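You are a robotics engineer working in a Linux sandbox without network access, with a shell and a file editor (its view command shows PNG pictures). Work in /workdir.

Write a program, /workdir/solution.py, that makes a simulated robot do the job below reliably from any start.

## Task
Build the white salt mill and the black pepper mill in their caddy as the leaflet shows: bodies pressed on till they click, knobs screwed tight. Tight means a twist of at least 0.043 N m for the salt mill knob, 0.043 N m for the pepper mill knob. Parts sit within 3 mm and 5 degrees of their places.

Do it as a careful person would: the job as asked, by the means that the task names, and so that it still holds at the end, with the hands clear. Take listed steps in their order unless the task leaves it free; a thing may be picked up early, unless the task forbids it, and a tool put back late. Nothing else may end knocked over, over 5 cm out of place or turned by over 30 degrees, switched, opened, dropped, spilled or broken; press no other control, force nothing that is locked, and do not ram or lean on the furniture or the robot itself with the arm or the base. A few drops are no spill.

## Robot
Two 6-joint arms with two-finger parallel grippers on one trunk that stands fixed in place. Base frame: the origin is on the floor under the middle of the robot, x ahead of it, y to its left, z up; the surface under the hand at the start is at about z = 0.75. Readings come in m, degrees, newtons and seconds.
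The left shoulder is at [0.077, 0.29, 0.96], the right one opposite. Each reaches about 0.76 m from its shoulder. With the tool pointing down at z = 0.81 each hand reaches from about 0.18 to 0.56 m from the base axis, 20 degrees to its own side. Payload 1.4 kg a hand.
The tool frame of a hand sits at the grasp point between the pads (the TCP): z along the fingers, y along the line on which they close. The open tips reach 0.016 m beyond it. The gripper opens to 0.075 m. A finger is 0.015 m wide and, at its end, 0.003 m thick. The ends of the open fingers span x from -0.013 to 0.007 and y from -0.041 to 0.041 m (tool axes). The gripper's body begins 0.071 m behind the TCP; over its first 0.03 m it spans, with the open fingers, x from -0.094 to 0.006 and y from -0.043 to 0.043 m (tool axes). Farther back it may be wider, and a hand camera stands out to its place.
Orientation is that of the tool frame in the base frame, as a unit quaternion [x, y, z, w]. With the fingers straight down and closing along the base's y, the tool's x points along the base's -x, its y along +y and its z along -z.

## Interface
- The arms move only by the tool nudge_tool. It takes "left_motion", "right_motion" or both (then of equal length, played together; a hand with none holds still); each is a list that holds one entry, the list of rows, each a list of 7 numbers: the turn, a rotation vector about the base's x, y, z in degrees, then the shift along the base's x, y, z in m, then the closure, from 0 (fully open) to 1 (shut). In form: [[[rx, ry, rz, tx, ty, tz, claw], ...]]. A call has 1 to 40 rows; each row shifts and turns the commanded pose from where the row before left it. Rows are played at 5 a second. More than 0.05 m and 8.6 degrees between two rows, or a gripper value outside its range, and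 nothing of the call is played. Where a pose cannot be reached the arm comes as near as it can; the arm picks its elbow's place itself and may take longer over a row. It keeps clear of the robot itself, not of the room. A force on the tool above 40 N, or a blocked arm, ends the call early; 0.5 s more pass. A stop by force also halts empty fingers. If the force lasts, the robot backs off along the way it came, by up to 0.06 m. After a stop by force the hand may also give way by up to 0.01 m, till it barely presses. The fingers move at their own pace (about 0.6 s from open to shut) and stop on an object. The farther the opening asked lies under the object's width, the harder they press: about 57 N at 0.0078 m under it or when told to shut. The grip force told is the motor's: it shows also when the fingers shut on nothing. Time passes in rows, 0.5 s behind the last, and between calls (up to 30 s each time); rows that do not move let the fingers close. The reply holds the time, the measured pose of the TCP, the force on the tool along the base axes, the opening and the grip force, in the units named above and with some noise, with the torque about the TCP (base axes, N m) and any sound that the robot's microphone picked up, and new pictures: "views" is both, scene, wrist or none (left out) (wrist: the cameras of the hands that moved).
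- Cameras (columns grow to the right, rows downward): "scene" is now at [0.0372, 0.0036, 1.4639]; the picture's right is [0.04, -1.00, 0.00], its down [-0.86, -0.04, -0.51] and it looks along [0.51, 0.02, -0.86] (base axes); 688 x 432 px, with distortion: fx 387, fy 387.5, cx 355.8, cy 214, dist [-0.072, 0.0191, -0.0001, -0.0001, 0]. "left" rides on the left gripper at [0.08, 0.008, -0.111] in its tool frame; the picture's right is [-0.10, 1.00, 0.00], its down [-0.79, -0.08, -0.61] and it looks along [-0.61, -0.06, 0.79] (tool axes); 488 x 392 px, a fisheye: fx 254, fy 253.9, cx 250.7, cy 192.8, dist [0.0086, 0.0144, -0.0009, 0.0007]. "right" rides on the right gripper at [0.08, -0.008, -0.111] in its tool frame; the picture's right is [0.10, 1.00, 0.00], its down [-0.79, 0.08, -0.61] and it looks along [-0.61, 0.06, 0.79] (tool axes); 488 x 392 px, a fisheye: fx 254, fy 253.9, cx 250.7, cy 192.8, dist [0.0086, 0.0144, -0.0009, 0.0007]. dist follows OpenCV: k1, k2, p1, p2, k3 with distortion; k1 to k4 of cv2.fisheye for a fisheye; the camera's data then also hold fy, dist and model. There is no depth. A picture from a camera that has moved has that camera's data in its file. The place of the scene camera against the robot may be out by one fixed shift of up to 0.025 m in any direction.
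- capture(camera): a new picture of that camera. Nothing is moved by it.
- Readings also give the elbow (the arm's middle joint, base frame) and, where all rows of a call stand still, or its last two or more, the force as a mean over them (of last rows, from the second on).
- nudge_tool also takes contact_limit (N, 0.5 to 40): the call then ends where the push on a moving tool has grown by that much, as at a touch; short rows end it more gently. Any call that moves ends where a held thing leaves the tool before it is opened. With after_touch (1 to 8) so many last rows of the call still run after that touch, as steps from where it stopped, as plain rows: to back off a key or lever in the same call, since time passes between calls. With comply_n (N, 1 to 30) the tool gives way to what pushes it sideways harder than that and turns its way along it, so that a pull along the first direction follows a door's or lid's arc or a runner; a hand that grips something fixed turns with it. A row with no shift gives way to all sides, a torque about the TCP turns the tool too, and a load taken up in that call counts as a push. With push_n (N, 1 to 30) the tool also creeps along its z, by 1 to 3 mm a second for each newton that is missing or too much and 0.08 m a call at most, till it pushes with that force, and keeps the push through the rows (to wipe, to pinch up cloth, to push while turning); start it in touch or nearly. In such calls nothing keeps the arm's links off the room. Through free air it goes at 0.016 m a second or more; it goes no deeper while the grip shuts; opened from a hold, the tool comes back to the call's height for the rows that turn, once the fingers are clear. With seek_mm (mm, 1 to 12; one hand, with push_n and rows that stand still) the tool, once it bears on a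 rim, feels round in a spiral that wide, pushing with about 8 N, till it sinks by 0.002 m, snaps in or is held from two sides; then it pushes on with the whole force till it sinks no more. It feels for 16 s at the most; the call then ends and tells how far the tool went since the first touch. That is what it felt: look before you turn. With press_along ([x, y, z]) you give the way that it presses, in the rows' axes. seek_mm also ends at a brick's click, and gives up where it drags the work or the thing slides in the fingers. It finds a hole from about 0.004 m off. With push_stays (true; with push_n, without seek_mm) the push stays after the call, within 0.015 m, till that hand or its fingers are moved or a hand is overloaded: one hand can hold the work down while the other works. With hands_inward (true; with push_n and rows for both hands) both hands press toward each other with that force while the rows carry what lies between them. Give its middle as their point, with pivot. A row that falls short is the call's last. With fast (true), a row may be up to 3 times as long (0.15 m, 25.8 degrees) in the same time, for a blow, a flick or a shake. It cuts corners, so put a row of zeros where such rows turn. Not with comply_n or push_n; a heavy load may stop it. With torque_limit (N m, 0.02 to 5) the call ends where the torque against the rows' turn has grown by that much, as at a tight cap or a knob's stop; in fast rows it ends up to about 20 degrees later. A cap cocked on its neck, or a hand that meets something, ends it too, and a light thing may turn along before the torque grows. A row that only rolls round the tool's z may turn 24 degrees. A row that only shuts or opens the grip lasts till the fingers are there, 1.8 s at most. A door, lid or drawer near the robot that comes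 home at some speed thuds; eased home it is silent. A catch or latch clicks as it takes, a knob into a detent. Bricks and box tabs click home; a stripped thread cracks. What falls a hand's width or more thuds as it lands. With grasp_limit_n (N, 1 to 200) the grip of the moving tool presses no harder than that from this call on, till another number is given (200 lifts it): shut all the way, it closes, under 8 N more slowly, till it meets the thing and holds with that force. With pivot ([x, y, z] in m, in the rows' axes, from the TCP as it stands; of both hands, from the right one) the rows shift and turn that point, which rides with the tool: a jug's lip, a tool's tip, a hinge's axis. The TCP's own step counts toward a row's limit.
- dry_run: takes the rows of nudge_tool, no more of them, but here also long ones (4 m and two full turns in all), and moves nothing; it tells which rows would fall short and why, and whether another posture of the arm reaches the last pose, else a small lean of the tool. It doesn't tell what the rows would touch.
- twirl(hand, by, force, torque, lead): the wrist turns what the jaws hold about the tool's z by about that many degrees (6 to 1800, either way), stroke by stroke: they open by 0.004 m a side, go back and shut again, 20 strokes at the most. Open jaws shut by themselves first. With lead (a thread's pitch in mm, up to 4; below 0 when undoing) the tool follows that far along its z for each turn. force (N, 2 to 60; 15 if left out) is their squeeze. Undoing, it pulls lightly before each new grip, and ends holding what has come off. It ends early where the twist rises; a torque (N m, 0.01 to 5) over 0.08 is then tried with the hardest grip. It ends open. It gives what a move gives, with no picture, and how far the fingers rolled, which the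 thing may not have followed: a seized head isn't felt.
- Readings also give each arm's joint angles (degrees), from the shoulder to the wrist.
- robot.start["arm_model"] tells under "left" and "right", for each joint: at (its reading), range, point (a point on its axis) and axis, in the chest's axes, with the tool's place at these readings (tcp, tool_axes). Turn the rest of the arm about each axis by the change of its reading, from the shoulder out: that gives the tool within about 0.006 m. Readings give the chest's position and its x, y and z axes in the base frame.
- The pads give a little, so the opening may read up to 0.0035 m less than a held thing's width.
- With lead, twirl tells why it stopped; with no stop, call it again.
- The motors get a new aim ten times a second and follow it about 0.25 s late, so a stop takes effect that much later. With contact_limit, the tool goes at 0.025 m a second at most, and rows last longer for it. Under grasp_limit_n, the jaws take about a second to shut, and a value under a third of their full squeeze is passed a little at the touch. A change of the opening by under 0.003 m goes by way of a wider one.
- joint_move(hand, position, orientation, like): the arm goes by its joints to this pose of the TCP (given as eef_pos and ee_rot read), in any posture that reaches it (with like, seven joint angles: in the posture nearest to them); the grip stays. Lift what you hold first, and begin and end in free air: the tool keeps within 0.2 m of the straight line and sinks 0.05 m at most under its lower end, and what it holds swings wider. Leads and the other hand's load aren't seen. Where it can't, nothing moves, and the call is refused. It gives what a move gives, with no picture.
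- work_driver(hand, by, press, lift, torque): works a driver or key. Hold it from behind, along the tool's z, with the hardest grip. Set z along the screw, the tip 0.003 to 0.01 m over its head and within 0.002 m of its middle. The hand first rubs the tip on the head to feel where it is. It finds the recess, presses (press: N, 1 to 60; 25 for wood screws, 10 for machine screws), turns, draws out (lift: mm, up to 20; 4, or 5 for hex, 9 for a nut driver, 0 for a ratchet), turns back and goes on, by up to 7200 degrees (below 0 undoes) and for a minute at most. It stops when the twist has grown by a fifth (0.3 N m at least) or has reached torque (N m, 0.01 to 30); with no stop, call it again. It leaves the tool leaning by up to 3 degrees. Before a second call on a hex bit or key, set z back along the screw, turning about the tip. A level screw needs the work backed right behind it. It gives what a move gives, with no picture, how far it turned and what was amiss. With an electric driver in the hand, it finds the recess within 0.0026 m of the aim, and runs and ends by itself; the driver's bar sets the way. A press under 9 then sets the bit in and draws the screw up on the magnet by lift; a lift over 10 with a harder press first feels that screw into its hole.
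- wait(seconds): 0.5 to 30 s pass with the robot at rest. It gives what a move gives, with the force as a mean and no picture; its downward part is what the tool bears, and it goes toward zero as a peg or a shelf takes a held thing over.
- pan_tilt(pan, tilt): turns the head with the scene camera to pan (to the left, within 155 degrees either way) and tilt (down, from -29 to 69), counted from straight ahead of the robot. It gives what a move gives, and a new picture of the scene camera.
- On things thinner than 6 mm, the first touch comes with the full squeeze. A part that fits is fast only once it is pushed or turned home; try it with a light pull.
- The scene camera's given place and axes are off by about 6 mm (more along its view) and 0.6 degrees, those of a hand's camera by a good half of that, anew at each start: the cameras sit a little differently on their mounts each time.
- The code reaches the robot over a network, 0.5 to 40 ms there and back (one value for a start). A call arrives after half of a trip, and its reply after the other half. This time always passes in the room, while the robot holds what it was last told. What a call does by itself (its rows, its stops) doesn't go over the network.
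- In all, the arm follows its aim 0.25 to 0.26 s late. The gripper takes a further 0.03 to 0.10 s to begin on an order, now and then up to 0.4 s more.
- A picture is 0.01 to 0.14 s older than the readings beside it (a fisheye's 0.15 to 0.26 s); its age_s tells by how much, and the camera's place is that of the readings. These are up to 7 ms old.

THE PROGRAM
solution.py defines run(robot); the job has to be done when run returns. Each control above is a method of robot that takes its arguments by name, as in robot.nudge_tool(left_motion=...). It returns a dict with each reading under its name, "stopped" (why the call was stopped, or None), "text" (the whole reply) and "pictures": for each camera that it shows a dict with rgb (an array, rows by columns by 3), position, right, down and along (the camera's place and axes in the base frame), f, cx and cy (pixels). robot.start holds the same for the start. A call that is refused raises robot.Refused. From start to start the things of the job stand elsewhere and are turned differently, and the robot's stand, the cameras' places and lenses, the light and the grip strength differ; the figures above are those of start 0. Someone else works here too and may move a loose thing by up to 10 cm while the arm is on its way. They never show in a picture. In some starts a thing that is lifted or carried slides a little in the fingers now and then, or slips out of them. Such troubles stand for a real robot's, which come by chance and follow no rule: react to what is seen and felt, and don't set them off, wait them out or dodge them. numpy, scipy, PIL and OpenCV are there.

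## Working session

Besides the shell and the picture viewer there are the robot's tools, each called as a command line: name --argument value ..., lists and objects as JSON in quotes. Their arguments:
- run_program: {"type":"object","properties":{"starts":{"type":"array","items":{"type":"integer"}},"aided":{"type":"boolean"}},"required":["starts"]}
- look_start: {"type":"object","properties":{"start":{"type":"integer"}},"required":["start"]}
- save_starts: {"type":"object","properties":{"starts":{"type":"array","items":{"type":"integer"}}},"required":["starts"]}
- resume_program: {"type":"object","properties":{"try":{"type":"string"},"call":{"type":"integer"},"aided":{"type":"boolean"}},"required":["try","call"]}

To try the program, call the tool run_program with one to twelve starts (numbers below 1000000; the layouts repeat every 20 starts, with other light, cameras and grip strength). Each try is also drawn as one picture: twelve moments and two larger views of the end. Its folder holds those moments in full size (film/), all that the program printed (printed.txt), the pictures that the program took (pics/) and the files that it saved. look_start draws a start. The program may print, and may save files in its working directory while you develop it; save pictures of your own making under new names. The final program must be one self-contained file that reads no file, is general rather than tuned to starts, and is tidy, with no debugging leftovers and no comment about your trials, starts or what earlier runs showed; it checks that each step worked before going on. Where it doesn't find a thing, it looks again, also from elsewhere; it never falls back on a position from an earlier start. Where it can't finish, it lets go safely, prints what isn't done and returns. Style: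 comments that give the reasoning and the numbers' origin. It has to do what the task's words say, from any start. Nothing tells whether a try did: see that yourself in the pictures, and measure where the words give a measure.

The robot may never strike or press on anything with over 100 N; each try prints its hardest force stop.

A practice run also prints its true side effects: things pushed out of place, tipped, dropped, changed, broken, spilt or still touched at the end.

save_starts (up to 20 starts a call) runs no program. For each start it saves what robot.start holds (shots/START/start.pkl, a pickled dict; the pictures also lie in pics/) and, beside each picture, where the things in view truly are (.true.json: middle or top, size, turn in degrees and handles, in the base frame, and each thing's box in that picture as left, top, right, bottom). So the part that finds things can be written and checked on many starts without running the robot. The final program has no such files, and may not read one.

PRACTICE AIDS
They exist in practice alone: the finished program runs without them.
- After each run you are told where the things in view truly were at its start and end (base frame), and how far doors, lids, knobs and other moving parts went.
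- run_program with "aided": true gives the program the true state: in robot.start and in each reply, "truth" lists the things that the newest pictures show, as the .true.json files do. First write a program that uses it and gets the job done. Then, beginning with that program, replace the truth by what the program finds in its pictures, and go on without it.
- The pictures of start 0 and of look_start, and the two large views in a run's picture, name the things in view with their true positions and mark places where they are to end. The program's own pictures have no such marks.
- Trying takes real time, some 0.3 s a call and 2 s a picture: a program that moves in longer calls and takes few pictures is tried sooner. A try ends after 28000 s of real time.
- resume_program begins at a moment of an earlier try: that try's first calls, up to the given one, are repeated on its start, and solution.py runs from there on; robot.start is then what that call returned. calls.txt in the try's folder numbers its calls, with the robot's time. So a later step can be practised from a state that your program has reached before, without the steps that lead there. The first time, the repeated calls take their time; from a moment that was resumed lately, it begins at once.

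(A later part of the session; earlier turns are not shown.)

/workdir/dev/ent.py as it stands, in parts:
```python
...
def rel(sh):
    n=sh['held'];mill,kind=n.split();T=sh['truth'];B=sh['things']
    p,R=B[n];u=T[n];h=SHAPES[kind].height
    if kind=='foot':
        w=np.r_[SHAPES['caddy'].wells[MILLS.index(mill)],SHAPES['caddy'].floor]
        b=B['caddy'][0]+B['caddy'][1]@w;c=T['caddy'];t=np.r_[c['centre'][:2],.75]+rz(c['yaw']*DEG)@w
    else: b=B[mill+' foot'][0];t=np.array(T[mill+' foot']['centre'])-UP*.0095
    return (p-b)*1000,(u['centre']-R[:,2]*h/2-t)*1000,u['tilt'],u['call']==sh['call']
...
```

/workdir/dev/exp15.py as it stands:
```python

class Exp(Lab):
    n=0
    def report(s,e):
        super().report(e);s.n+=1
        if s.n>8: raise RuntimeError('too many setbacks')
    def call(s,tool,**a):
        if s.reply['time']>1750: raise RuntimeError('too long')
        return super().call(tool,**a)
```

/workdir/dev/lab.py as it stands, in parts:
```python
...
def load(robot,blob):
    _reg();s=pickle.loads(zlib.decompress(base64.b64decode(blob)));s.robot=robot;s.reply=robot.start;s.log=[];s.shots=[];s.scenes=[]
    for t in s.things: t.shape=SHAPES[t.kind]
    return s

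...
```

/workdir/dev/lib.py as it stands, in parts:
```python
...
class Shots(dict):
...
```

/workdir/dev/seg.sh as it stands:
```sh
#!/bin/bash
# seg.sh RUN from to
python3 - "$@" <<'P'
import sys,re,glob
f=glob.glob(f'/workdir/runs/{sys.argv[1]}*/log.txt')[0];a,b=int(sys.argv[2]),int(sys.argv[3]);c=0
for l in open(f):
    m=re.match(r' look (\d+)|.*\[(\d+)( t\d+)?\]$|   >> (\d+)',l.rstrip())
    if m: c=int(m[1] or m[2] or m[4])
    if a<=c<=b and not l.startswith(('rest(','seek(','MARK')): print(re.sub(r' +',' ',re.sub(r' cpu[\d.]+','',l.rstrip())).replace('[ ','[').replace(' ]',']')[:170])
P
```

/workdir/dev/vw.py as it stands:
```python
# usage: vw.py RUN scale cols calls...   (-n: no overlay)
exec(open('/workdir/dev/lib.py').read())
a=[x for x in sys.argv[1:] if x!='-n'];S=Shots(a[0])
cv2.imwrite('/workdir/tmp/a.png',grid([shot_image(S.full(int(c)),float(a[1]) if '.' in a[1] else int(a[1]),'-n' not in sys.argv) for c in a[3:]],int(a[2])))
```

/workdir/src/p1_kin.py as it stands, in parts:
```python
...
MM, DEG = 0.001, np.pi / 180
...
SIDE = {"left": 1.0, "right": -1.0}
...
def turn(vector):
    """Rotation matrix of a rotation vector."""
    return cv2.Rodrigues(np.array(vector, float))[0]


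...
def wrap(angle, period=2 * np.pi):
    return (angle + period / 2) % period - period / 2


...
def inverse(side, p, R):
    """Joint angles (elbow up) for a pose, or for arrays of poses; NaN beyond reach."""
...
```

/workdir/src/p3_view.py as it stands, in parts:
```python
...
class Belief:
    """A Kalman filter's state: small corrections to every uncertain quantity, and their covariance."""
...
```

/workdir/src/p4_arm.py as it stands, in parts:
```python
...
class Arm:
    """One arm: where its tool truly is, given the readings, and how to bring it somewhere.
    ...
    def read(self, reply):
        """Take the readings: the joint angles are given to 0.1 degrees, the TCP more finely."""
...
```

```bash
cd /workdir && python3 dev/ent.py 024 head 300; python3 dev/ent.py 024 knob 200;  python3 dev/ent.py 024 shaft 200
```

```text
128 s278 n(-3,-1,128.8|-2,-1,128.5 t1) n(3,1,119.9|3,0,119.5 t1) n(3,0,120.3|3,0,120.5 t2) n(4,1,120.6|4,1,120.5 t1) n(4,1,119.8|3,0,120.5 t2) n(4,1,120.4|3,1,120.5 t2) n(3,3,120.5|2,2,120.5 t2) n(2,0,120.4|1,0,120.5 t1) X
128 s316 n(-2,-2,128.9|-2,-2,128.5 t2) n(3,2,121.2|2,1,120.5 t1) n(-1,-0,109.4|-2,-1,109.5 t0) n(-1,-0,95.1|-0,-1,95.5 t1) 
128 p339 n(-3,-0,130.1|-3,0,129.5 t1) n(1,2,121.1|2,1,120.5 t2) n(6,3,120.6|5,2,120.5 t3) n(-2,-1,110.3|-3,-1,110.5 t1) n(0,0,95.0|-1,-0,95.5 t1) 
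129 s201 n(-2,1,128.4|-3,1,128.5 t1) n(1,1,113.9|0,1,114.5 t1) n(-0,-0,93.7|-1,0,94.5 t1) 
129 p224 n(-2,-2,126.7|-2,-2,126.5 t2) n(1,0,120.8|0,0,120.5 t1) n(2,1,120.9|1,0,120.5 t1) n(1,1,119.5|1,0,119.5 t1) n(-0,-0,110.5|-1,-1,110.5 t0) n(0,-1,94.8|-0,-1,94.5 t0) 
130 s201 n(-2,1,129.8|-3,2,129.5 t1) n(3,-2,120.5|2,-1,120.5 t2) n(-1,1,110.5|-2,2,110.5 t0) n(0,-0,95.5|-1,0,95.5 t1) 
130 p224 n(-2,-0,129.9|-3,-0,129.5 t2) n(-0,1,114.8|0,0,114.5 t1) n(-1,-0,94.7|-1,-0,94.5 t1) 
131 s336 n(-2,2,128.0|-2,3,127.5 t1) n(2,-2,120.9|1,-1,120.5 t1) n(4,-3,120.6|3,-1,120.5 t2) n(-0,1,110.5|-1,2,110.5 t0) n(-0,0,94.7|-0,1,94.5 t0) 
131 p361 n(-2,-2,127.3|-3,-2,126.5 t2) n(2,2,120.8|2,2,120.5 t2) n(5,4,121.1|4,3,120.5 t2) n(6,4,120.2|5,2,119.5 t2) n(-0,0,110.4|-2,-1,110.5 t0) n(-0,-0,95.0|-1,-1,94.5 t1) 
132 s226 n(-2,0,132.7|-3,0,132.5 t0) n(-1,1,110.1|-2,1,110.5 t1) n(-1,0,96.0|-1,0,95.5 t0) 
132 p258 n(-2,-1,130.8|-2,-1,130.5 t1) n(3,2,121.0|3,1,120.5 t2) n(4,2,120.4|4,1,120.5 t2) n(-1,-1,112.3|-2,-1,112.5 t0) n(1,1,94.9|-0,1,93.5 t1) 
133 s199 n(-2,0,126.2|-2,0,125.5 t1) n(4,-2,121.2|3,-2,120.5 t1) n(-1,1,112.1|-0,1,111.5 t0) n(-1,0,95.4|-1,0,94.5 t1) 
133 p225 n(-2,0,129.9|-3,0,129.5 t1) n(2,0,121.2|1,0,120.5 t3) n(3,-1,120.2|1,-2,119.5 t3) n(-2,-1,110.5|-3,-1,110.5 t2) n(0,0,98.6|-1,0,97.5 t2) f(-2,1,98.5|-2,1,98.5 t2) f(-0,-0,98.6|-0,-1,98.5 t2) f(-3,-0,98.8|-2,0,97.5 t2) n(-3,-1,106.6|-2,-1,106.5 t2) n(-0,-0,98.8|-1,0,98.5 t2) f(-1,0,98.5|-0,1,98.5 t2) X
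133 p306 n(-1,1,128.8|-0,0,128.5 t1) n(2,-1,120.2|2,-2,119.5 t2) n(3,-1,120.7|2,-1,120.5 t2) n(3,-2,120.8|2,-1,120.5 t2) n(3,-2,120.6|3,-2,120.5 t1) n(5,-0,121.0|5,-0,120.5 t2) n(3,-2,120.6|2,-1,120.5 t2) n(0,1,113.6|-0,1,113.5 t1) n(-1,0,94.7|-1,1,94.5 t0) 
134 s200 n(-2,1,129.2|-3,2,129.5 t1) n(-1,0,112.6|-2,1,113.5 t1) n(-1,0,94.0|-2,1,93.5 t0) 
134 p227 n(-3,1,125.9|-3,0,125.5 t2) n(-0,-1,112.4|-0,-1,112.5 t1) n(0,0,95.0|-0,0,93.5 t1) 
135 s283 n(-4,4,128.5|-6,3,128.5 t2) n(-1,-1,113.2|-2,-1,113.5 t1) n(-1,0,100.5|-3,0,100.5 t1) f(-2,2,100.5|-4,2,100.5 t1) f(-2,1,100.9|-4,2,99.5 t1) f(-2,2,97.5|-3,2,95.5 t1) n(1,-0,108.1|-2,-0,108.5 t2) n(-1,1,100.1|-3,-0,100.5 t1) f(-0,2,100.6|-2,1,99.5 t1) f(-2,2,96.3|-3,1,95.5 t1) 
135 p316 n(-2,-1,128.1|-1,-2,127.5 t2) n(1,0,112.2|2,-1,112.5 t0) n(-1,-0,95.5|-0,-1,94.5 t1) 
136 s204 n(-2,-0,130.8|-2,-1,130.5 t1) n(1,2,114.9|0,1,114.5 t2) n(-1,-0,94.9|-1,-1,93.5 t0) 
136 p240 n(-2,-3,129.6|-1,-3,129.5 t2) n(-2,-2,112.8|-2,-2,112.5 t1) n(-0,0,94.8|1,-0,94.5 t1) 
137 s210 n(-2,-0,132.4|-4,-2,131.5 t1) n(-0,-0,112.8|-1,-2,112.5 t1) n(-1,-0,101.1|-3,-2,100.5 t1) f(-1,-1,101.3|-3,-2,99.5 t1) f(-1,-0,101.2|-3,-2,99.5 t1) f(-2,-1,101.4|-3,-2,99.5 t1) n(-1,-2,106.0|-2,-3,105.5 t2) n(0,-0,101.1|-2,-2,100.5 t2) f(-1,0,96.3|-2,-0,94.5 t1) 
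137 p239 n(-2,1,130.3|-2,0,130.5 t1) n(3,-2,120.8|2,-3,120.5 t2) n(3,-2,120.0|2,-1,120.5 t2) n(-3,-1,112.4|-3,-1,112.5 t1) n(-0,1,95.0|-0,0,94.5 t1) 
138 s304 n(-2,-0,131.0|-3,-1,130.5 t2) n(-0,-0,112.7|-1,-1,112.5 t1) n(-1,0,94.7|-1,-0,94.5 t1) 
138 p323 n(-2,-1,130.6|-1,-1,130.5 t2) n(3,-0,120.9|3,-1,120.5 t1) n(3,1,120.2|4,1,119.5 t1) n(-1,-1,110.9|0,-1,110.5 t0) n(-1,1,95.3|-0,0,94.5 t1) 
139 s212 n(-2,2,131.7|-2,2,131.5 t1) n(3,-2,120.3|2,-2,119.5 t2) n(-1,0,112.7|-1,1,112.5 t1) n(1,2,100.5|1,2,100.5 t1) f(1,1,100.4|0,2,100.5 t1) f(-2,0,95.6|-2,1,93.5 t0) 
139 p237 n(-2,1,128.7|-3,0,128.5 t2) n(2,-3,119.4|0,-2,119.5 t2) n(4,-3,120.1|2,-2,120.5 t2) n(5,-5,120.5|4,-4,120.5 t2) n(4,-4,119.6|3,-2,119.5 t2) n(3,-3,119.3|2,-1,119.5 t1) n(6,-2,119.5|4,-1,119.5 t2) n(7,-4,120.3|5,-4,120.5 t2) X
139 p286 n(-1,-2,131.4|-1,-2,131.5 t1) n(3,2,120.5|2,1,120.5 t2) n(4,3,121.0|3,2,120.5 t2) n(3,1,120.6|2,0,120.5 t2) n(-0,-2,110.8|-0,-3,110.5 t0) n(-1,-0,94.9|-1,-0,94.5 t1) 
128 s365 n(-1,-1,134.1|-0,-1,133.9 t1) 
128 p380 n(-0,0,134.1|1,0,133.9 t1) 
129 s257 n(-0,0,133.9|-0,0,133.9 t0) 
129 p274 n(-2,-1,133.9|-1,-1,133.9 t0) 
130 s244 n(0,-1,133.0|-1,0,133.9 t1) 
130 p260 n(-2,-0,133.3|-2,-1,133.9 t1) 
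131 s388 n(2,2,138.7|3,3,137.9 t1) f(0,0,139.0|1,1,137.9 t1) f(-2,-1,134.5|-0,-0,133.9 t0) 
131 p402 n(0,-1,136.7|-0,-3,137.9 t1) f(-0,-0,132.9|-1,-1,133.9 t1) 
132 s287 n(0,-1,132.7|-0,0,133.9 t0) 
132 p305 n(-1,-1,133.7|-0,-0,133.9 t0) 
133 s343 n(0,-0,133.4|-1,-0,133.9 t0) 
133 p358 n(4,1,138.5|3,2,137.9 t1) f(1,1,138.5|-0,1,137.9 t0) f(-0,2,138.4|-1,2,137.9 t1) f(-2,-0,138.6|-3,0,137.9 t0) n(-2,-0,142.7|-2,-0,141.9 t1) n(0,0,133.8|-1,0,133.9 t1) 
134 s245 n(-0,0,133.6|-0,1,133.9 t0) 
134 p260 n(-1,0,133.5|-0,0,133.9 t0) 
135 s335 n(-2,-1,137.7|-3,-1,137.9 t1) f(-1,0,138.0|-2,0,137.9 t1) f(-0,0,133.5|-1,1,133.9 t1) 
135 p354 n(-2,1,136.7|-3,1,137.9 t2) f(-2,1,136.8|-3,2,137.9 t1) f(-0,-0,133.5|-1,2,132.9 t1) 
136 s262 n(-1,-0,134.3|-0,0,133.9 t0) 
136 p276 n(1,-1,133.4|1,-1,133.9 t0) 
137 s266 n(-1,-0,132.8|-1,0,133.9 t0) 
137 p281 n(-1,-1,133.7|-1,-1,133.9 t1) 
138 s351 n(-0,-0,133.3|-1,-1,133.9 t1) 
138 p366 n(-0,-0,133.8|1,-0,133.9 t1) 
139 s320 n(-1,0,133.6|-1,1,133.9 t0) 
139 p337 n(-1,-1,134.5|-0,-0,133.9 t0) 
128 s120 n(-1,0,13.3|-1,2,14.7 t0) f(-0,-0,7.7|-1,0,5.7 t0) f(0,-0,4.3|-1,1,5.7 t1) 
128 p140 n(-2,-1,8.8|0,-0,8.7 t1) n(-0,-1,5.3|-0,-0,4.7 t0) 
129 s49 n(-1,1,9.3|0,-1,9.7 t1) n(0,0,4.8|1,-1,4.7 t0) 
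129 p65 n(-0,-0,8.9|-2,-2,8.7 t0) n(0,1,4.9|-1,-1,5.7 t1) 
130 s58 n(-2,-2,9.0|0,1,8.7 t2) n(0,0,4.7|0,1,4.7 t1) 
130 p72 n(-2,-1,8.9|-1,-1,8.7 t2) n(1,0,5.0|1,1,4.7 t0) 
131 s49 n(2,1,15.0|2,2,14.7 t1) f(1,1,15.1|1,0,14.7 t1) f(-2,-1,7.6|-1,-2,5.7 t0) f(-0,1,5.1|-1,0,4.7 t1) 
131 p68 n(-1,-1,10.1|-1,0,10.7 t1) n(0,1,4.4|-1,-0,4.7 t1) 
132 s55 n(-1,-0,13.1|-1,0,13.7 t0) f(-0,0,7.0|-0,0,6.7 t0) f(0,-0,3.8|0,1,4.7 t0) 
132 p75 n(-1,-1,8.3|-0,-0,8.7 t1) n(0,-0,4.6|-0,-0,4.7 t0) 
133 s55 n(-1,0,9.7|-1,0,9.7 t1) n(1,-0,4.1|0,-1,4.7 t1) 
133 p73 n(-1,-1,8.9|-2,-1,7.7 t1) n(1,-0,4.5|0,-2,4.7 t2) 
134 s51 n(-0,0,10.4|-1,1,10.7 t1) n(1,-0,3.8|0,1,4.7 t1) 
134 p65 n(-1,1,13.5|-2,2,14.7 t1) f(-0,0,8.5|-0,0,8.7 t0) f(-0,-0,5.2|-1,1,6.7 t1) 
135 s120 n(-0,-0,10.3|-1,1,10.7 t0) n(0,-0,3.4|-0,1,4.7 t1) 
135 p136 n(-1,0,10.7|-2,1,10.7 t1) n(0,0,4.0|-2,2,4.7 t2) 
136 s53 n(-0,-0,9.0|-1,-0,9.7 t0) n(1,-0,4.1|1,-0,4.7 t0) 
136 p68 n(-0,1,8.0|-2,1,7.7 t1) n(0,0,3.9|-1,0,4.7 t1) 
137 s55 n(-0,-0,12.6|-1,0,13.7 t1) f(-0,0,12.4|-1,0,10.7 t0) f(-0,0,11.5|0,1,9.7 t0) f(-0,-0,10.7|0,0,10.7 t1) f(0,-1,3.9|0,-0,4.7 t0) 
137 p73 n(-1,1,9.8|-1,0,9.7 t2) n(-1,-0,4.5|0,-0,4.7 t0) 
138 s66 n(-1,-1,6.9|-3,-1,7.7 t0) n(0,0,4.1|-1,-0,4.7 t1) 
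138 p83 n(2,-0,14.2|0,-1,14.7 t1) f(-1,-0,8.6|-2,-1,7.7 t1) f(0,-0,4.3|-1,-1,4.7 t1) 
139 s63 n(-1,1,9.2|-2,1,9.7 t0) n(1,-0,4.2|-1,0,4.7 t1) 
139 p81 n(-2,-1,6.7|-1,0,5.7 t1) n(1,-0,4.9|1,0,4.7 t0) 
```

```bash
cd /workdir && cat > dev/heads.py <<'E'
exec(open('/workdir/dev/ent.py').read().split("if __name__")[0])
for f in sorted(glob.glob(f'/workdir/runs/{sys.argv[1]}*/log.txt')):
    S=Shots(f.split('/')[-2]);out='';last=None
    for c in sorted(S):
        sh=S[c]
        if sh['held'] and sh['held'].endswith('head'):
            m=sh['held'].split()[0];b,t,tilt,new=rel(sh);T=sh['truth'];s=T[m+' shaft']
            if 105<t[2]<123 and np.hypot(*t[:2])<10:
                tip=(np.array(s['centre'])-T[m+' foot']['centre'])[:2]*1000*1.8
                out+=' %d%s/%d(%.0f,%.0f|%.0f,%.0f)%s'%(wrap(T[sh['held']]['yaw']-s['yaw'],90),'' if s['call']==c else '?',s['yaw'],*t[:2],*tip,'IN' if t[2]<117 else '')
        elif out: print(f.split('start')[1][:3],c,out);out=''
E
python3 dev/heads.py 024
```

```text
128 308  -14/-99(3,0|4,0) -23/-113(3,0|4,0) -38/-120(4,1|4,0) 30/-121(3,0|4,0) 34/-114(3,1|4,2) 44/-101(2,2|2,2) -24/-101(1,0|2,0)
128 330  33/-101(2,1|2,2) 10/-100(-2,-1|-2,0)IN 10/-100(-1,-1|-2,0)IN
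128 358  -36/-42(2,1|2,2) 32/-42(5,2|5,4) 9/-42(-3,-1|-2,-2)IN 8/-41(-1,-1|0,0)IN
129 214  11/-134(0,1|0,2)IN 10/-133(-1,0|-2,0)IN
129 247  -30/-80(0,0|0,0) 40/-83(1,0|2,0) 16/-82(1,0|0,0) -7/-81(-1,-1|0,0)IN -7/-81(-1,0|-2,0)IN
130 216  30/-54(2,-1|2,-2) 8/-54(-2,2|-2,2)IN 8/-54(0,2|0,2)IN
130 236  -2/-61(0,0|-2,2)IN -2/-61(-1,0|-2,2)IN
131 353  -36/-61(1,-1|2,0) 32/-62(3,-1|4,-2) 9/-61(-1,2|-2,2)IN 9/-61(-1,2|0,2)IN
131 379  -27/-51(2,2|2,2) -45/-56(4,3|5,4) 21/-55(5,2|5,2) -3/-53(-2,-1|-2,0)IN -3/-53(-3,-2|-4,-2)IN
132 239  11/-65(-2,1|-2,2)IN 9/-63(1,-1|0,0)IN
132 278  -40/-52(3,1|4,2) 26/-51(4,1|4,2) 4/-51(-2,-1|-2,-2)IN 4/-51(-1,-1|-2,0)IN
133 214  27/-104(3,-2|4,-2) 4/-104(-0,1|0,0)IN 4/-104(-0,-0|0,0)IN
133 298  41/-76(1,0|2,0) 17/-75(1,-2|2,-2) -6/-74(-3,-1|-4,-2)IN -6/-74(-3,0|-2,0)IN 0/-80(-2,-1|-2,0)IN 0/-80(-1,-1|-2,-2)IN 0/-80(1,-1|2,0)IN -2/-78(-1,-0|0,-2)IN 0/-79(-2,2|-2,2)IN 1/-80(1,-1|2,0)IN 0/-79(-2,-0|-2,0)IN
133 335  -19/-82(2,-2|2,-2) -31/-93(2,-1|4,-2) -36/-110(2,-1|2,-2) 31/-110(3,-2|4,-2) 39/-106(5,-0|5,0) -29/-106(2,-1|2,-2) -6/-107(-0,1|0,0)IN -6/-107(-1,1|0,0)IN
134 213  6/-105(-2,1|-2,2)IN 6/-105(-2,1|-2,2)IN
134 238  -1/-119(-0,-1|0,0)IN -1/-119(0,-1|0,0)IN
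135 306  -13/-101(-2,-1|-2,-2)IN -10/-104(-1,-1|0,-2)IN 0/-114(-2,-0|-2,0)IN
135 325  4/-104(2,-1|2,0)IN 4/-104(2,0|2,0)IN
136 218  0/-65(0,1|0,0)IN -1/-65(-1,0|0,0)IN
136 252  10/-76(-2,-2|-2,-2)IN 10/-76(-0,-1|0,0)IN
137 231  1/-56(-1,-2|0,-2)IN 0/-56(-1,-2|0,-2)IN 0/-55(-2,-3|-2,-4)IN
137 259  -43/-129(2,-3|2,-4) 26/-131(2,-1|4,0) 1/-129(-3,-1|-2,0)IN 2/-129(-1,1|0,2)IN
138 316  -7/-169(-1,-1|0,0)IN -8/-169(-2,-1|-2,-2)IN
138 342  -43/-108(3,-1|4,0) 24/-108(4,1|4,0) 0/-106(0,-1|0,-2)IN 0/-106(-0,-1|0,0)IN
139 230  16/-85(2,-2|2,-2) -6/-85(-1,1|0,0)IN -6/-85(-1,0|0,0)IN
139 278  -15/-59(0,-2|0,-2) -31/-66(2,-2|2,-2) 42/-71(4,-4|4,-4) 16/-68(3,-2|4,-2) 14/-55(2,-1|2,0) 17/-35(4,-1|5,-2) 31/-26(5,-4|5,-5)
139 312  -25/-26(2,1|4,2) -41/-33(3,2|4,2) 28/-35(2,0|4,0) 6/-35(-0,-3|0,-4)IN 5/-34(-1,-2|0,-2)IN
```

```bash
cd /workdir && dev/seg.sh 024_start129 126 131 | cut -c1-170; dev/seg.sh 024_start138 12 22 | cut -c1-250; python3 - <<'E'
import pickle
L=pickle.load(open('/workdir/runs/024_start138/log.pkl','rb'))
print(L[21]['text'][-500:]);print(L[20]['left_joint angles'],L[21]['left_joint angles'])
L=pickle.load(open('/workdir/runs/024_start129/log.pkl','rb'))
for k in range(127,132): print(L[k]['right_joint angles'],L[k]['right_eef_pos'],L[k]['right_force'])
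E
python3 dev/vw.py 024_start131 1.5 3 172 174 176 246 247 250
```

```text
 look 126 r [0.1 -1. -0.7] [-0.2 0.1 -0.2] lag0.5 w24.6 ssp:78 | salt spring err [-1.8 -1.7 -0.] tilt 0/0.0 rel [0. 0. 28.8]
 done fit cpu 14
fit(pepper spring) [126 t341]
fetch(pepper spring) [126 t341]
take(right pepper spring) [126 t341]
surround right pepper spring lean -25 yaw 105 [126]
 look 127 r [0.4 -1. -0.4] [-0.1 -0. -0.] lag0.3 w35.0 psp:70 | pepper spring err [-1.8 -3.3 -0.3] tilt 0/0.0
 look 128 r [0.3 -0.1 0.7] [-0.1 -0.1 0.1] lag0.4 w35.0 psp:78 | pepper spring err [-1.8 -3.4 -0.3] tilt 0/0.0
 steer 3 [4.4 1.5 5.4] [0.4 -1.1 -0.6]
SETBACK 131 Trying to fit the pepper spring: the hand doesn't get to the pepper spring.
withdraw() [131 t355]
let_go(right) [131 t355]
 look 12 r [-2.8 0.8 0.9] [0.3 -0.1 0.2] lag0.0 w75.1
 audit [] missing []
fit(salt foot) [12 t52]
fetch(salt foot) [12 t52]
take(left salt foot) [12 t52]
surround left salt foot lean 35 yaw -8 [12]
 look 15 l [1.5 0.8 3.] [0.1 -0.3 -0.1] lag1.3 w74.9 sfo:86 | salt foot err [1.2 4.2 0.5] tilt 0/0.0
 look 16 l [0.2 -0.3 0.5] [-0.1 -0. 0.] lag0.1 w74.9 sfo:83 | salt foot err [1.2 4. 0.5] tilt 0/0.0
 steer 2 [0.3 0.1 -0.5] [-0.1 -0.1 0.3]
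 look 20 l [-1.7 0.2 -2.8] [0.1 0.5 -0.] lag0.2 w51.0 sfo:80 | salt foot err [-0.2 5.5 -0.] tilt 0/1.0 inhand [0.3 -5.5 10.9]
put_down(left) [20 t78]
carry(left) [20 t78]
 >> 21 None ["left hand out of reach, approached as far as the arm can: row 17 (row 17: the arm would meet the robot's body; short by 0.013 m and 0.0 degrees)"]
SETBACK 21 Trying to fit the salt foot: a pose was out of reach.
withdraw() [21 t82]
 look 22 l [-0. 0.2 -1.] [-0.1 0.1 0.1] lag0.8 w51.0 sfo:81 | salt foot err [-1.3 4.1 0.2] tilt 1/1.1 inhand [-1.9 -2.2 12.8]
degrees)
right_eef_pos: [0.2024, -0.3334, 0.9999]
right_ee_rot: [0.014, 0.999, -0.015, -0.034]
right_force: [1.2, -0.1, 0.0]
right_moment: [0.02, -0.01, -0.06]
right_grip_width: 0.0751
right_grasp_force: 0.0
right_joint angles: [-8.6, -14.7, 0.0, 113.6, 84.7, 92.2, -6.9]
right_elbow: [0.013, -0.2932, 1.2161]
left joints allow a turn about the tool's z of: [70.0, 0.0]
chest position: [0.0001, 0.0001, 0.96]
chest axes: [[1.0, 0.0, 0.0], [0.0, 1.0, 0.0], [0.0, 0.0, 1.0]]
head pan, tilt: [0.1, 52.0]
[3.9, 64.2, 0.0, 49.5, 28.2, 86.4, -1.7] [44.6, -2.9, 0.0, 152.2, -7.8, 88.1, 1.1]
[20.6, 71.4, 0.0, 36.9, 72.8, 113.8, -81.3] [0.5762, -0.2205, 0.8163] [0.7, 1.3, 0.9]
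[20.7, 75.0, 0.0, 40.2, 66.6, 113.8, -81.0] [0.5738, -0.2205, 0.7701] [-4.5, -1.4, 0.7]
[20.6, 74.9, 0.0, 40.7, 66.1, 114.0, -81.4] [0.5743, -0.2211, 0.769] [0.0, 0.3, -1.0]
[20.8, 75.0, 0.0, 40.1, 66.4, 114.7, -80.8] [0.5755, -0.2202, 0.7723] [-1.3, 0.4, 0.1]
[20.5, 75.0, 0.0, 38.6, 67.0, 113.6, -80.3] [0.5784, -0.22, 0.7759] [-3.9, -1.2, 0.7]Traceback (most recent call last):
  File "/workdir/dev/vw.py", line 4, in <module>
    cv2.imwrite('/workdir/tmp/a.png',grid([shot_image(S.full(int(c)),float(a[1]) if '.' in a[1] else int(a[1]),'-n' not in sys.argv) for c in a[3:]],int(a[2])))
                                                      ~~~~~~^^^^^^^^
  File "<string>", line 39, in full
KeyError: 172
```

```bash
cd /workdir && cat > dev/aims.py <<'E'
exec(open('/workdir/dev/lib.py').read())
def aims(run):
    L=pickle.load(open(glob.glob(f'/workdir/runs/{run}*')[0]+'/log.pkl','rb'));B=Belief();A={h:Arm(B,h,L[0]) for h in SIDE};out=[None]
    for r in L[1:]:
        for h,a in A.items():
            a.read(r);m=r['args'].get(h+'_motion')
            if m:
                p,R=a.aim
                for row in m[0]: p,R=p+row[3:6],turn(np.array(row[:3])*DEG)@R
                a.aim=p,R
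            if r['tool']=='joint_move' and r['args']['hand']==h: a.aim=np.array(r['args']['position']),Rotation.from_quat(r['args']['orientation']).as_matrix()
            if r['stopped'] or 'out of reach' in r['text']: a.aim=a.read_pose
        out.append({h:(inverse(a.side,*a.aim)/DEG,a.q/DEG,a.loads,len(r['args'].get(h+'_motion',[[]])[0])) for h,a in A.items()})
    return L,out
if __name__=='__main__':
    L,O=aims(sys.argv[1])
    for k in range(int(sys.argv[3]),int(sys.argv[4])+1):
        aim,q,loads,n=O[k][sys.argv[2]];print(k,n,'q',q,'dq',q-O[k-1][sys.argv[2]][1],'aim-q',aim-q,'load %.1f'%loads[1])
E
python3 dev/aims.py 024_start129 right 127 131;  python3 dev/aims.py 024_start129 right 455 459; grep -E "^ look (17[0-9]|24[0-9]) " runs/024_start131/log.txt | cut -c1-14 | tr '\n' ' '
```

```text
127 18 q [ 20.57  71.37 -53.13 -17.17 -23.83  81.33] dq [-24.49  68.51 -85.26  64.95 -30.23  78.93] aim-q [-0.41  1.03 -0.66  0.86 -0.44  0.41] load 12.7
128 8 q [ 20.65  74.99 -49.81 -23.38 -23.78  80.96] dq [ 0.08  3.62  3.32 -6.21  0.05 -0.37] aim-q [-0.1   0.2   0.82 -0.68 -0.13 -0.14] load 12.8
129 2 q [ 20.63  74.92 -49.32 -23.91 -24.01  81.4 ] dq [-0.02 -0.07  0.49 -0.53 -0.23  0.43] aim-q [ 0.02 -0.09 -0.47  0.44 -0.58  0.25] load 12.8
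130 2 q [ 20.85  74.99 -49.93 -23.61 -24.7   80.81] dq [ 0.22  0.07 -0.61  0.3  -0.7  -0.59] aim-q [ 0.06 -0.22  0.61 -0.39 -0.5  -0.13] load 12.8
131 2 q [ 20.48  75.04 -51.37 -23.   -23.64  80.31] dq [-0.38  0.05 -1.44  0.61  1.07 -0.5 ] aim-q [-0.23 -0.2   1.45 -0.7   0.53 -0.46] load 12.9
455 15 q [ 46.92  28.61 -17.13 -27.49  -1.21 -11.98] dq [ 56.32  46.8  -42.05 -21.31  -1.7  -18.61] aim-q [ 0.01  0.19  0.11 -0.93 -0.32  0.02] load 9.3
456 8 q [ 46.67  27.12  -8.55 -36.5   -1.05 -11.61] dq [-0.25 -1.5   8.58 -9.02  0.17  0.37] aim-q [-0.04  0.07  1.33 -0.96  0.65  0.31] load 9.1
457 2 q [ 46.4   28.58  -9.22 -35.32  -0.88 -11.84] dq [-0.26  1.47 -0.67  1.19  0.17 -0.23] aim-q [0.26 1.68 0.64 0.33 0.86 0.23] load 9.3
458 2 q [ 46.29  29.13  -9.39 -35.3   -0.89 -11.86] dq [-0.11  0.55 -0.17  0.02 -0.01 -0.02] aim-q [ 0.1   1.54  0.17 -0.08  1.13  0.03] load 9.3
459 2 q [ 46.28  29.12  -9.41 -35.24  -0.9  -11.89] dq [-0.01 -0.01 -0.02  0.06 -0.01 -0.03] aim-q [ 0.01  1.67 -0.01  1.    1.28  0.03] load 9.3
 look 170 r [-  look 173 r [-  look 174 r [   look 177 r [-  look 178 r [   look 179 r [-  look 241 r [   look 242 r [-  look 243 r [   look 246 r [-  look 247 r [-  look 249 r [  
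```

```bash
cd /workdir; ls; wc -l src/*.py dev/lab.py dev/exp15.py dev/mock.py; cat build.sh; cat src/p9_job.py
```

```text
build.sh
cam.py
dev
kin.py
mkblob.py
mont.py
pics
runs
shots
show.py
solution.py
src
start0
tmp
zoom.py
   126 src/p1_kin.py
   168 src/p2_shapes.py
   323 src/p3_view.py
   208 src/p4_arm.py
   131 src/p5_find.py
   218 src/p6_world.py
   164 src/p7_plan.py
   196 src/p8_hands.py
   389 src/p9_job.py
   102 dev/lab.py
     9 dev/exp15.py
    72 dev/mock.py
  2106 total
#!/bin/bash
# usage: build.sh extra files...
cat src/p[0-9]*.py "$@" > solution.py


# ---------------------------------------------------------------- the job

PITCH = 0.8 * MM
# A knob goes 4.8 mm, or six turns, down its thread; near the end the head turns along with it.
TURNS = 7.4
# The task asks for 0.043 N m. The reading scatters by about 0.02, so it has to show this, twice.
TIGHT = 0.065


class Job(Hands):
    def __init__(self, robot):
        super().__init__(robot)
        self.ready, self.whim = False, 0.0
        self.turned, self.tight = dict.fromkeys(MILLS, 0.0), set()

    # ------------------------------------------------ places

    def well(self, mill):
        return np.r_[self.caddy.shape.wells[MILLS.index(mill)], self.caddy.shape.floor]

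    def axis(self, mill, height=0.0):
        """The point of a mill's axis this high over its foot's lower end."""
        foot = self.part(mill, "foot")
        return (foot.pose()[0] if foot.home else placed(self.well(mill)[None], *self.caddy.pose())[0]) + UP * height

    def tip(self, mill, height):
        """The point this high on the upright through the shaft's tip."""
        p, R = self.part(mill, "shaft").pose()
        return p + R[:, 2] * SHAPES["shaft"].height + UP * (height - TIP)

    def height(self, thing):
        return thing.pose()[0][2] - self.axis(thing.mill)[2]

    def mill_stand(self, thing, rises, opening, pieces=()):
        own = [t for t in self.parts if t.mill == thing.mill and t.home] + [self.caddy]
        return Stand(self.axis(thing.mill), rises, opening, self.room([thing, *own], pieces), Room(self.clutter, own))

    def vary(self, costs):
        """After a setback the costs are shaken, so that the step is tried another way."""
        return costs + self.whim * self.rng.random(costs.shape[:-1] + (1,)) + self.whim * self.rng.random(len(YAWS))

    def seek(self, *things):
        """Make sure that it is known where things are."""
        if not all(t.known() for t in things):
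            self.withdraw()
            self.overview()
            self.look_round(LOOKOUTS[::-1], things)
        for thing in things:
            if not thing.known():
                raise Setback(f"the {thing.name} is nowhere to be seen")

    # ------------------------------------------------ bringing a part to its mill

    def fetch(self, thing, put):
        """Take a part with a grip that also suits its mill, whose costs are put; returns the arm.
        Where that is awkward, the part is first set down at a place that is handier."""
        def picks():
            return self.vary(self.table_stand(thing, thing.pose()[0]).table(self.arms, thing.kind))

        def take(plan):
            cost, hand, lean, first = plan
            if np.isinf(cost):
                raise Setback(f"no grip brings the {thing.name} to its mill")
            self.take(self.arms[hand], thing, grip_on(thing.kind, LEANS[lean]), SPINS[first])
            return self.arms[hand]

        pick = picks()
        direct = best_grip(pick, put)
        if direct[0] > 3 + 2 * self.whim and thing.kind != "shaft":
            ways = [(stand, stand.table(self.arms, thing.kind)) for stand in self.free_stands(thing)]
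            costs = [best_grip(pick, table)[0] + best_grip(table, put)[0] + 1.5 for _, table in ways]
            if min(costs, default=np.inf) < direct[0]:
                stand, table = ways[np.argmin(costs)]
                self.put_down(take(best_grip(pick, table)), [stand])
                direct = best_grip(picks(), put)
        return take(direct)

    def fit(self, thing):
        arm, part = next((arm for arm in self.arms if arm.held is thing), None), PARTS[thing.kind]
        if arm and thing.kind != "shaft":
            # A try has failed, so it is gripped anew. A shaft wouldn't stand.
            self.put_down(arm, self.free_stands(thing))
        self.seek(self.caddy, thing)
        stand = self.mill_stand(thing, np.linspace(part.seat, part.high, 4), part.width + 0.012)
        # A head must be free to turn by 68 degrees, to find the shaft's square.
        span = 9 * (thing.kind == "head")
        if not (arm and arm.held):
            arm = self.fetch(thing, over_span(self.vary(stand.table(self.arms, thing.kind)), span))
        costs = self.vary(stand.costs(arm, arm.grip()))
        self.carry(arm, stand, np.minimum(over_span(costs, span), over_span(costs, span // 2) + 5))
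        place = self.caddy.pose()[0]
        self.check({self.caddy: self.fits.get(self.caddy, 1)})
        if not self.caddy.found or np.linalg.norm(self.caddy.pose()[0] - place) > 0.005:
            raise Setback("the caddy has been moved")
        getattr(self, "fit_" + thing.kind)(arm, thing.mill)

    # ------------------------------------------------ fitting

    def aim(self, arm, place, across=0.5, short=0.0):
        """Bring the held part onto the shoulder's arc through place(), so far short of it."""
        point = arm.held.local()[0]
        slant = arm.arc(point) / arm.arc(point)[2]
        limits = spread(np.array([across, across, 1.8]), np.array([1.2, 1.2, 3]))
        self.steer(arm, lambda: self.upright(arm, place() + short * slant), point, limits, slant=slant)

    def nod(self, arm, height):
        """Bring the held part to a height by the shoulder alone. Joints that move together
        break loose at different moments, which throws the part aside; one joint can't."""
        way = height - self.height(arm.held)
        angles = np.linspace(0, way / arm.arc(arm.held.local()[0])[2], int(abs(way) / 0.003) + 2)[1:]
        self.look(arm, arm.rows(arm.posture() + np.outer(angles, np.eye(6)[1])), free=False)

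    def feel(self, arm, centre, radius):
        """Slide the held part once round a circle under a push of 2 N. The soft wrist lets it
        trail by a few millimetres, so it truly goes round a smaller circle."""
        places = centre + radius * np.vstack([OUTWARD[0] / 2, OUTWARD[::12], OUTWARD[4], OUTWARD[16] / 2, 0 * UP])
        rows = arm.rows([arm.posture_for(*self.upright(arm, p)) for p in places], 2.0, arm.held.local()[0])
        self.stir(arm.held.mill, 2)
        self.look(arm, rows, free=False)

    def enter(self, arm, line, mouth, depth, radii=(2.5, 4, 5.5)):
        """Line the held part up over a narrow mouth at this height on line(mill, height), and
        lower it in by depth. If it lands on the rim it feels round by radii (mm); then it is lifted
        and tried again, also nearer and farther, as the camera judges distance least well."""
        thing = arm.held
        self.lower(arm, line(thing.mill, mouth + 0.008))
        for aside in np.array([0, 0, 1.5, -1.5, 0, 3, -3]) * MM:
            def place():
                return line(thing.mill, mouth) + aside * unit((thing.pose()[0] - arm.camera.pose()[0]) * [1, 1, 0])

            self.aim(arm, place, short=0.0045)
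            self.nod(arm, mouth - depth)
            for radius in (*radii, None):
                if self.height(thing) < mouth - depth / 2:
                    return
                if radius:
                    self.feel(arm, place(), radius * MM)
            self.stir(thing.mill)
            self.nod(arm, mouth + 0.009)
        raise Setback(f"the {thing.name} doesn't go in")

    def stir(self, mill, strength=1):
        """A touch may shift the caddy on the table and a mill in its well, and tilt a bare shaft."""
        foot, shaft = self.part(mill, "foot"), self.part(mill, "shaft")
        self.belief.loosen(self.caddy.block, strength * spread(np.array([0.3, 0.3, 0]), np.array([0, 0, 0.3])))
        if foot.home:
            self.belief.fade(foot.block, 0.8, spread(np.array([0.9, 0.9, 0.3]), 0))
        if shaft.home and not self.part(mill, "head").home:
            self.belief.fade(shaft.block, 0.85, spread(0.3, np.array([0.6, 0.6, 0])))

    def leave(self, arm, play, rise, gap=0.012):
        """Let go of a part on its seat, where it has this much play (mm), and draw the hand up."""
        thing, seat = arm.held, PARTS[arm.held.kind].seat
        if thing.kind == "foot":
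            thing.attach(self.caddy, self.well(thing.mill), np.eye(3), spread(np.array([play, play, 0.3]), 0))
        else:
            if thing.kind == "knob":
                seat = np.clip(self.height(thing), seat + 0.003, seat + 0.0055)
            thing.attach(self.part(thing.mill, "foot"), UP * seat, np.eye(3), spread(np.array([play, play, 0.4]), 0))
        thing.home = True
        self.stir(thing.mill)
        self.let_go(arm, gap)
        self.rise(arm, rise)

    # ------------------------------------------------ the leaflet's steps
    # Heights are over the foot's lower end: the well's rim is at 7.4 mm, the foot's socket at 14.6,
    # its rim at 19.6, the ring's top at 30 and the body's top at 100.

    def fit_foot(self, arm, mill):
        self.enter(arm, self.axis, 0.0074, 0.007)
        self.leave(arm, 0.9, 0.04)

    def fit_shaft(self, arm, mill):
        self.enter(arm, self.axis, 0.0146, 0.007)
        self.lower(arm, self.axis(mill, 0.003), touch=True)
        self.leave(arm, 0.3, 0.085, 0.022)

    def fit_ring(self, arm, mill):
        self.aim(arm, lambda: self.tip(mill, TIP + 0.01), 1.5)
        self.lower(arm, self.axis(mill, 0.085))
        self.lower(arm, self.axis(mill, 0.045))
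        self.enter(arm, self.axis, 0.0196, 0.005)
        self.leave(arm, 0.5, 0.13)

    def fit_spring(self, arm, mill):
        self.enter(arm, self.tip, TIP, 0.006, radii=())
        for height in (0.11, 0.07, 0.033):
            self.lower(arm, self.axis(mill, height))
        self.leave(arm, 1.2, 0.12)

    def fit_body(self, arm, mill):
        self.aim(arm, lambda: self.tip(mill, TIP + 0.01), 1.5)
        self.lower(arm, self.axis(mill, 0.085))
        self.heard = ""
        self.enter(arm, self.axis, 0.03, 0.009)
        self.lower(arm, self.axis(mill, 0.012), touch=True)
        for force in (4, 9, 15, 0):
            if "snap" in self.heard or "click" in self.heard:
                return self.leave(arm, 0.2, 0.065)
            self.press(arm, force)
        raise Setback(f"the {mill} body didn't click")

    def fit_head(self, arm, mill):
        head = arm.held
        self.enter(arm, self.tip, TIP, 0.007, radii=())
        # Its square hole meets the shaft's square at 120 mm, and takes it within some 15 degrees.
        for step in (0, 1, 1, 1, -0.5, -1, -1):
            if step:
                self.heading -= step * 22.5 * DEG
                self.play(arm, arm.rows(arm.line(*self.upright(arm, self.tip(mill, 0.124)))))
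                self.aim(arm, lambda: self.tip(mill, 0.123), 0.8)
            self.lower(arm, self.tip(mill, 0.113), touch=True)
            if self.height(head) < 0.117:
                break
        else:
            raise Setback(f"the {mill} head doesn't go over the shaft's square")
        self.enter(arm, self.axis, 0.1, 0.007)
        self.press(arm, 2)
        self.leave(arm, 0.5, 0.055)

    def fit_knob(self, arm, mill):
        self.enter(arm, self.tip, TIP, 0.007)
        self.press(arm, 2)
        self.leave(arm, 0.5, 0.04)

    # ------------------------------------------------ screwing

    def knob_costs(self, mill, arms, pieces=()):
        stand = self.mill_stand(self.part(mill, "knob"), PARTS["knob"].seat + np.array([0, 0.02, 0.05]), 0.03, pieces)
        return stand.table(arms, "knob")

    def start_strokes(self, arm, knob, stroke):
        lean, first, count = stroke
        if not count:
            raise Setback(f"no room to turn the {knob.name}")
        self.grip, self.headings = grip_on("knob", LEANS[lean]), YAWS[first] - YAWS[:count + 1]
        self.surround(arm, knob, self.grip, SPINS[first], 0.03)

    def swing(self, arm, knob, headings, push=0.0):
        """Rows that swing the hand round the knob's axis."""
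        path = np.array([arm.posture_for(*tool_at(self.grip, knob.pose()[0], rz(a))) for a in headings])
        if arm.leeway(path).min() < -5 * DEG:
            raise Setback(f"the hand can't swing round the {knob.name}")
        return arm.rows(path, push, self.grip[0])

    def swing_back(self, arm, knob):
        self.stir(knob.mill)
        self.belief.loosen(knob.block, spread(np.array([0.1, 0.1, 0.15]), 0))
        self.look(arm, self.swing(arm, knob, self.headings[-2::-1]))
        self.steer(arm, lambda: tool_at(self.grip, knob.pose()[0], rz(self.headings[0])), PAD, spread(1.0, 3), 2)

    def run_down(self, mill):
        """Turn the knob down its thread with one hand, pushing a little till the thread has taken."""
        knob = self.part(mill, "knob")
        self.seek(knob)
        strokes = [widest_stroke(table) for table in self.knob_costs(mill, self.arms)]
        arm, stroke = max(zip(self.arms, strokes),
                          key=lambda pair: pair[1][2] * (1 + self.whim * self.rng.random()) - 4 * pair[0].resting)
        self.start_strokes(arm, knob, stroke)
        sweep = (self.headings[0] - self.headings[-1]) / (2 * np.pi)
        while True:
            self.shut(arm, knob, 12)
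            self.play(arm, self.swing(arm, knob, self.headings[1:], 1.5 * (self.turned[mill] < 2)))
            self.let_go(arm, 0.01)
            self.turned[mill] += sweep
            knob.p[2] = max(knob.p[2] - 0.9 * PITCH * sweep, PARTS["knob"].seat)
            if self.turned[mill] >= TURNS:
                return self.rise(arm, 0.05)
            self.swing_back(arm, knob)

    def plan_tightening(self, mill):
        """The best pair: one hand lying nearly level round the head, the other turning the knob."""
        head, leans, plans = self.part(mill, "head"), np.array([70, 80, 90]) * DEG, []
        stand = self.mill_stand(head, PARTS["head"].seat + np.array([0, 0.02, 0.05]), 0.07)
        for holder, table in zip(self.arms, self.vary(stand.table(self.arms, "head", leans))):
            # It is least in the way when it points at the other arm's shoulder.
            way = shoulder(-holder.side) - head.pose()[0]
            for costs, lean in zip(table + 0.5 * wrap(YAWS - np.arctan2(way[1], way[0])) ** 2, leans):
                if np.isfinite(costs.min()):
                    grip, spin = grip_on("head", lean), SPINS[costs.argmin()]
                    pieces = holder.pieces(holder.posture_for(*tool_at(grip, head.pose()[0], spin)), 0.05)
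                    stroke = widest_stroke(self.knob_costs(mill, [self.other(holder)], pieces)[0])
                    merit = min(stroke[2], 10) - 2 * costs.min() - abs(LEANS[stroke[0]]) / (20 * DEG) - 50 * (not stroke[2])
                    plans.append((merit, holder, grip, spin, stroke))
        if not plans:
            raise Setback(f"no hand can hold the {head.name}")
        return max(plans, key=lambda plan: plan[0])[1:]

    def twist(self, arm, knob):
        """Swing the hand clockwise; returns the torque about the knob's axis against it."""
        self.play(arm, self.swing(arm, knob, self.headings[1:]) + arm.still(2))
        torques = [arm.moment[2]]
        for _ in range(2):
            self.play(arm, arm.still(1))
            torques.append(arm.moment[2])
        return np.mean(torques)

    def tighten(self, mill):
        """Hold the head and turn the knob till the fingers slip round it, which at a grip of 18 N
        they do at about 0.1 N m. The arm's own friction is measured first, with open fingers."""
        head, knob = self.part(mill, "head"), self.part(mill, "knob")
        self.seek(knob)
        holder, grip, spin, stroke = self.plan_tightening(mill)
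        arm = self.other(holder)
        self.surround(holder, head, grip, spin, 0.07)
        self.shut(holder, head, 25)
        holder.steadying = True
        self.stir(mill)
        self.start_strokes(arm, knob, stroke)
        idle, torques = self.twist(arm, knob), [0.0]
        while min(torques[-2:]) < TIGHT:
            if len(torques) > 14:
                raise Setback(f"the {knob.name} doesn't get tight")
            self.swing_back(arm, knob)
            self.shut(arm, knob, 18)
            torques.append(self.twist(arm, knob) - idle)
            self.let_go(arm, 0.01)
        self.rise(arm, 0.05)
        self.rest(arm)
        holder.steadying = False
        self.let_go(holder, 0.025)
        self.rise(holder, 0.05)
        if self.height(knob) > PARTS["knob"].seat + 0.0025:
            raise Setback(f"the {knob.name} isn't down on the head")
        self.tight.add(mill)

    # ------------------------------------------------ the whole job

    def prepare(self):
        """Find the things, and learn from them how the arms and cameras truly sit."""
        for arm in self.arms:
            self.rest(arm)
        self.overview()
        self.look_round(LOOKOUTS[:4])
        self.look_round(LOOKOUTS[4:], self.things)
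        self.ready = True

    def left_to_do(self):
        """The steps that aren't done, in the leaflet's order: name, method and its arguments."""
        return ([("look over the table", self.prepare)] * (not self.ready)
                + [(f"fit the {t.name}", self.fit, t) for t in self.parts if not t.home]
                + [(f"screw down the {mill} knob", self.run_down, mill) for mill in MILLS if self.turned[mill] < TURNS]
                + [(f"tighten the {mill} knob", self.tighten, mill) for mill in MILLS if mill not in self.tight])

    def report(self, text):
        print(text)

    def build(self):
        """Do the steps, each with up to six tries; returns why it gave up, if it did."""
        setbacks, why = Counter(), None
        while steps := self.left_to_do():
            name, step, *arguments = steps[0]
            try:
                if why and self.ready:
                    self.withdraw()
                    self.overview()
                why, self.whim = None, min(0.5 * setbacks[name], 1.5)
                step(*arguments)
            except Setback as setback:
                why, setbacks[name] = setback, setbacks[name] + 1
                self.report(f"Trying to {name}: {why}.")
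                if setbacks[name] == 6:
                    return why

    def finish(self):
        """Put down what is still in a hand, a shaft in its holder, and take the hands clear."""
        self.withdraw()
        for arm in self.arms:
            if arm.held and arm.held.kind == "shaft":
                socket = placed(SOCKETS, *self.holder.pose())[MILLS.index(arm.held.mill)]
                self.put_down(arm, [self.table_stand(arm.held, socket)])
            elif arm.held:
                self.put_down(arm, self.free_stands(arm.held))
            self.rest(arm)


def run(robot):
    job = Job(robot)
    job.build()
    for _ in range(3):
        try:
            job.finish()
            break
        except Setback as setback:
            print(f"Clearing the hands: {setback}.")
    left = [name for name, *_ in job.left_to_do()]
    print("Not done: " + "; ".join(left) + "." if left else "Both mills are built, and their knobs are tight.")
```

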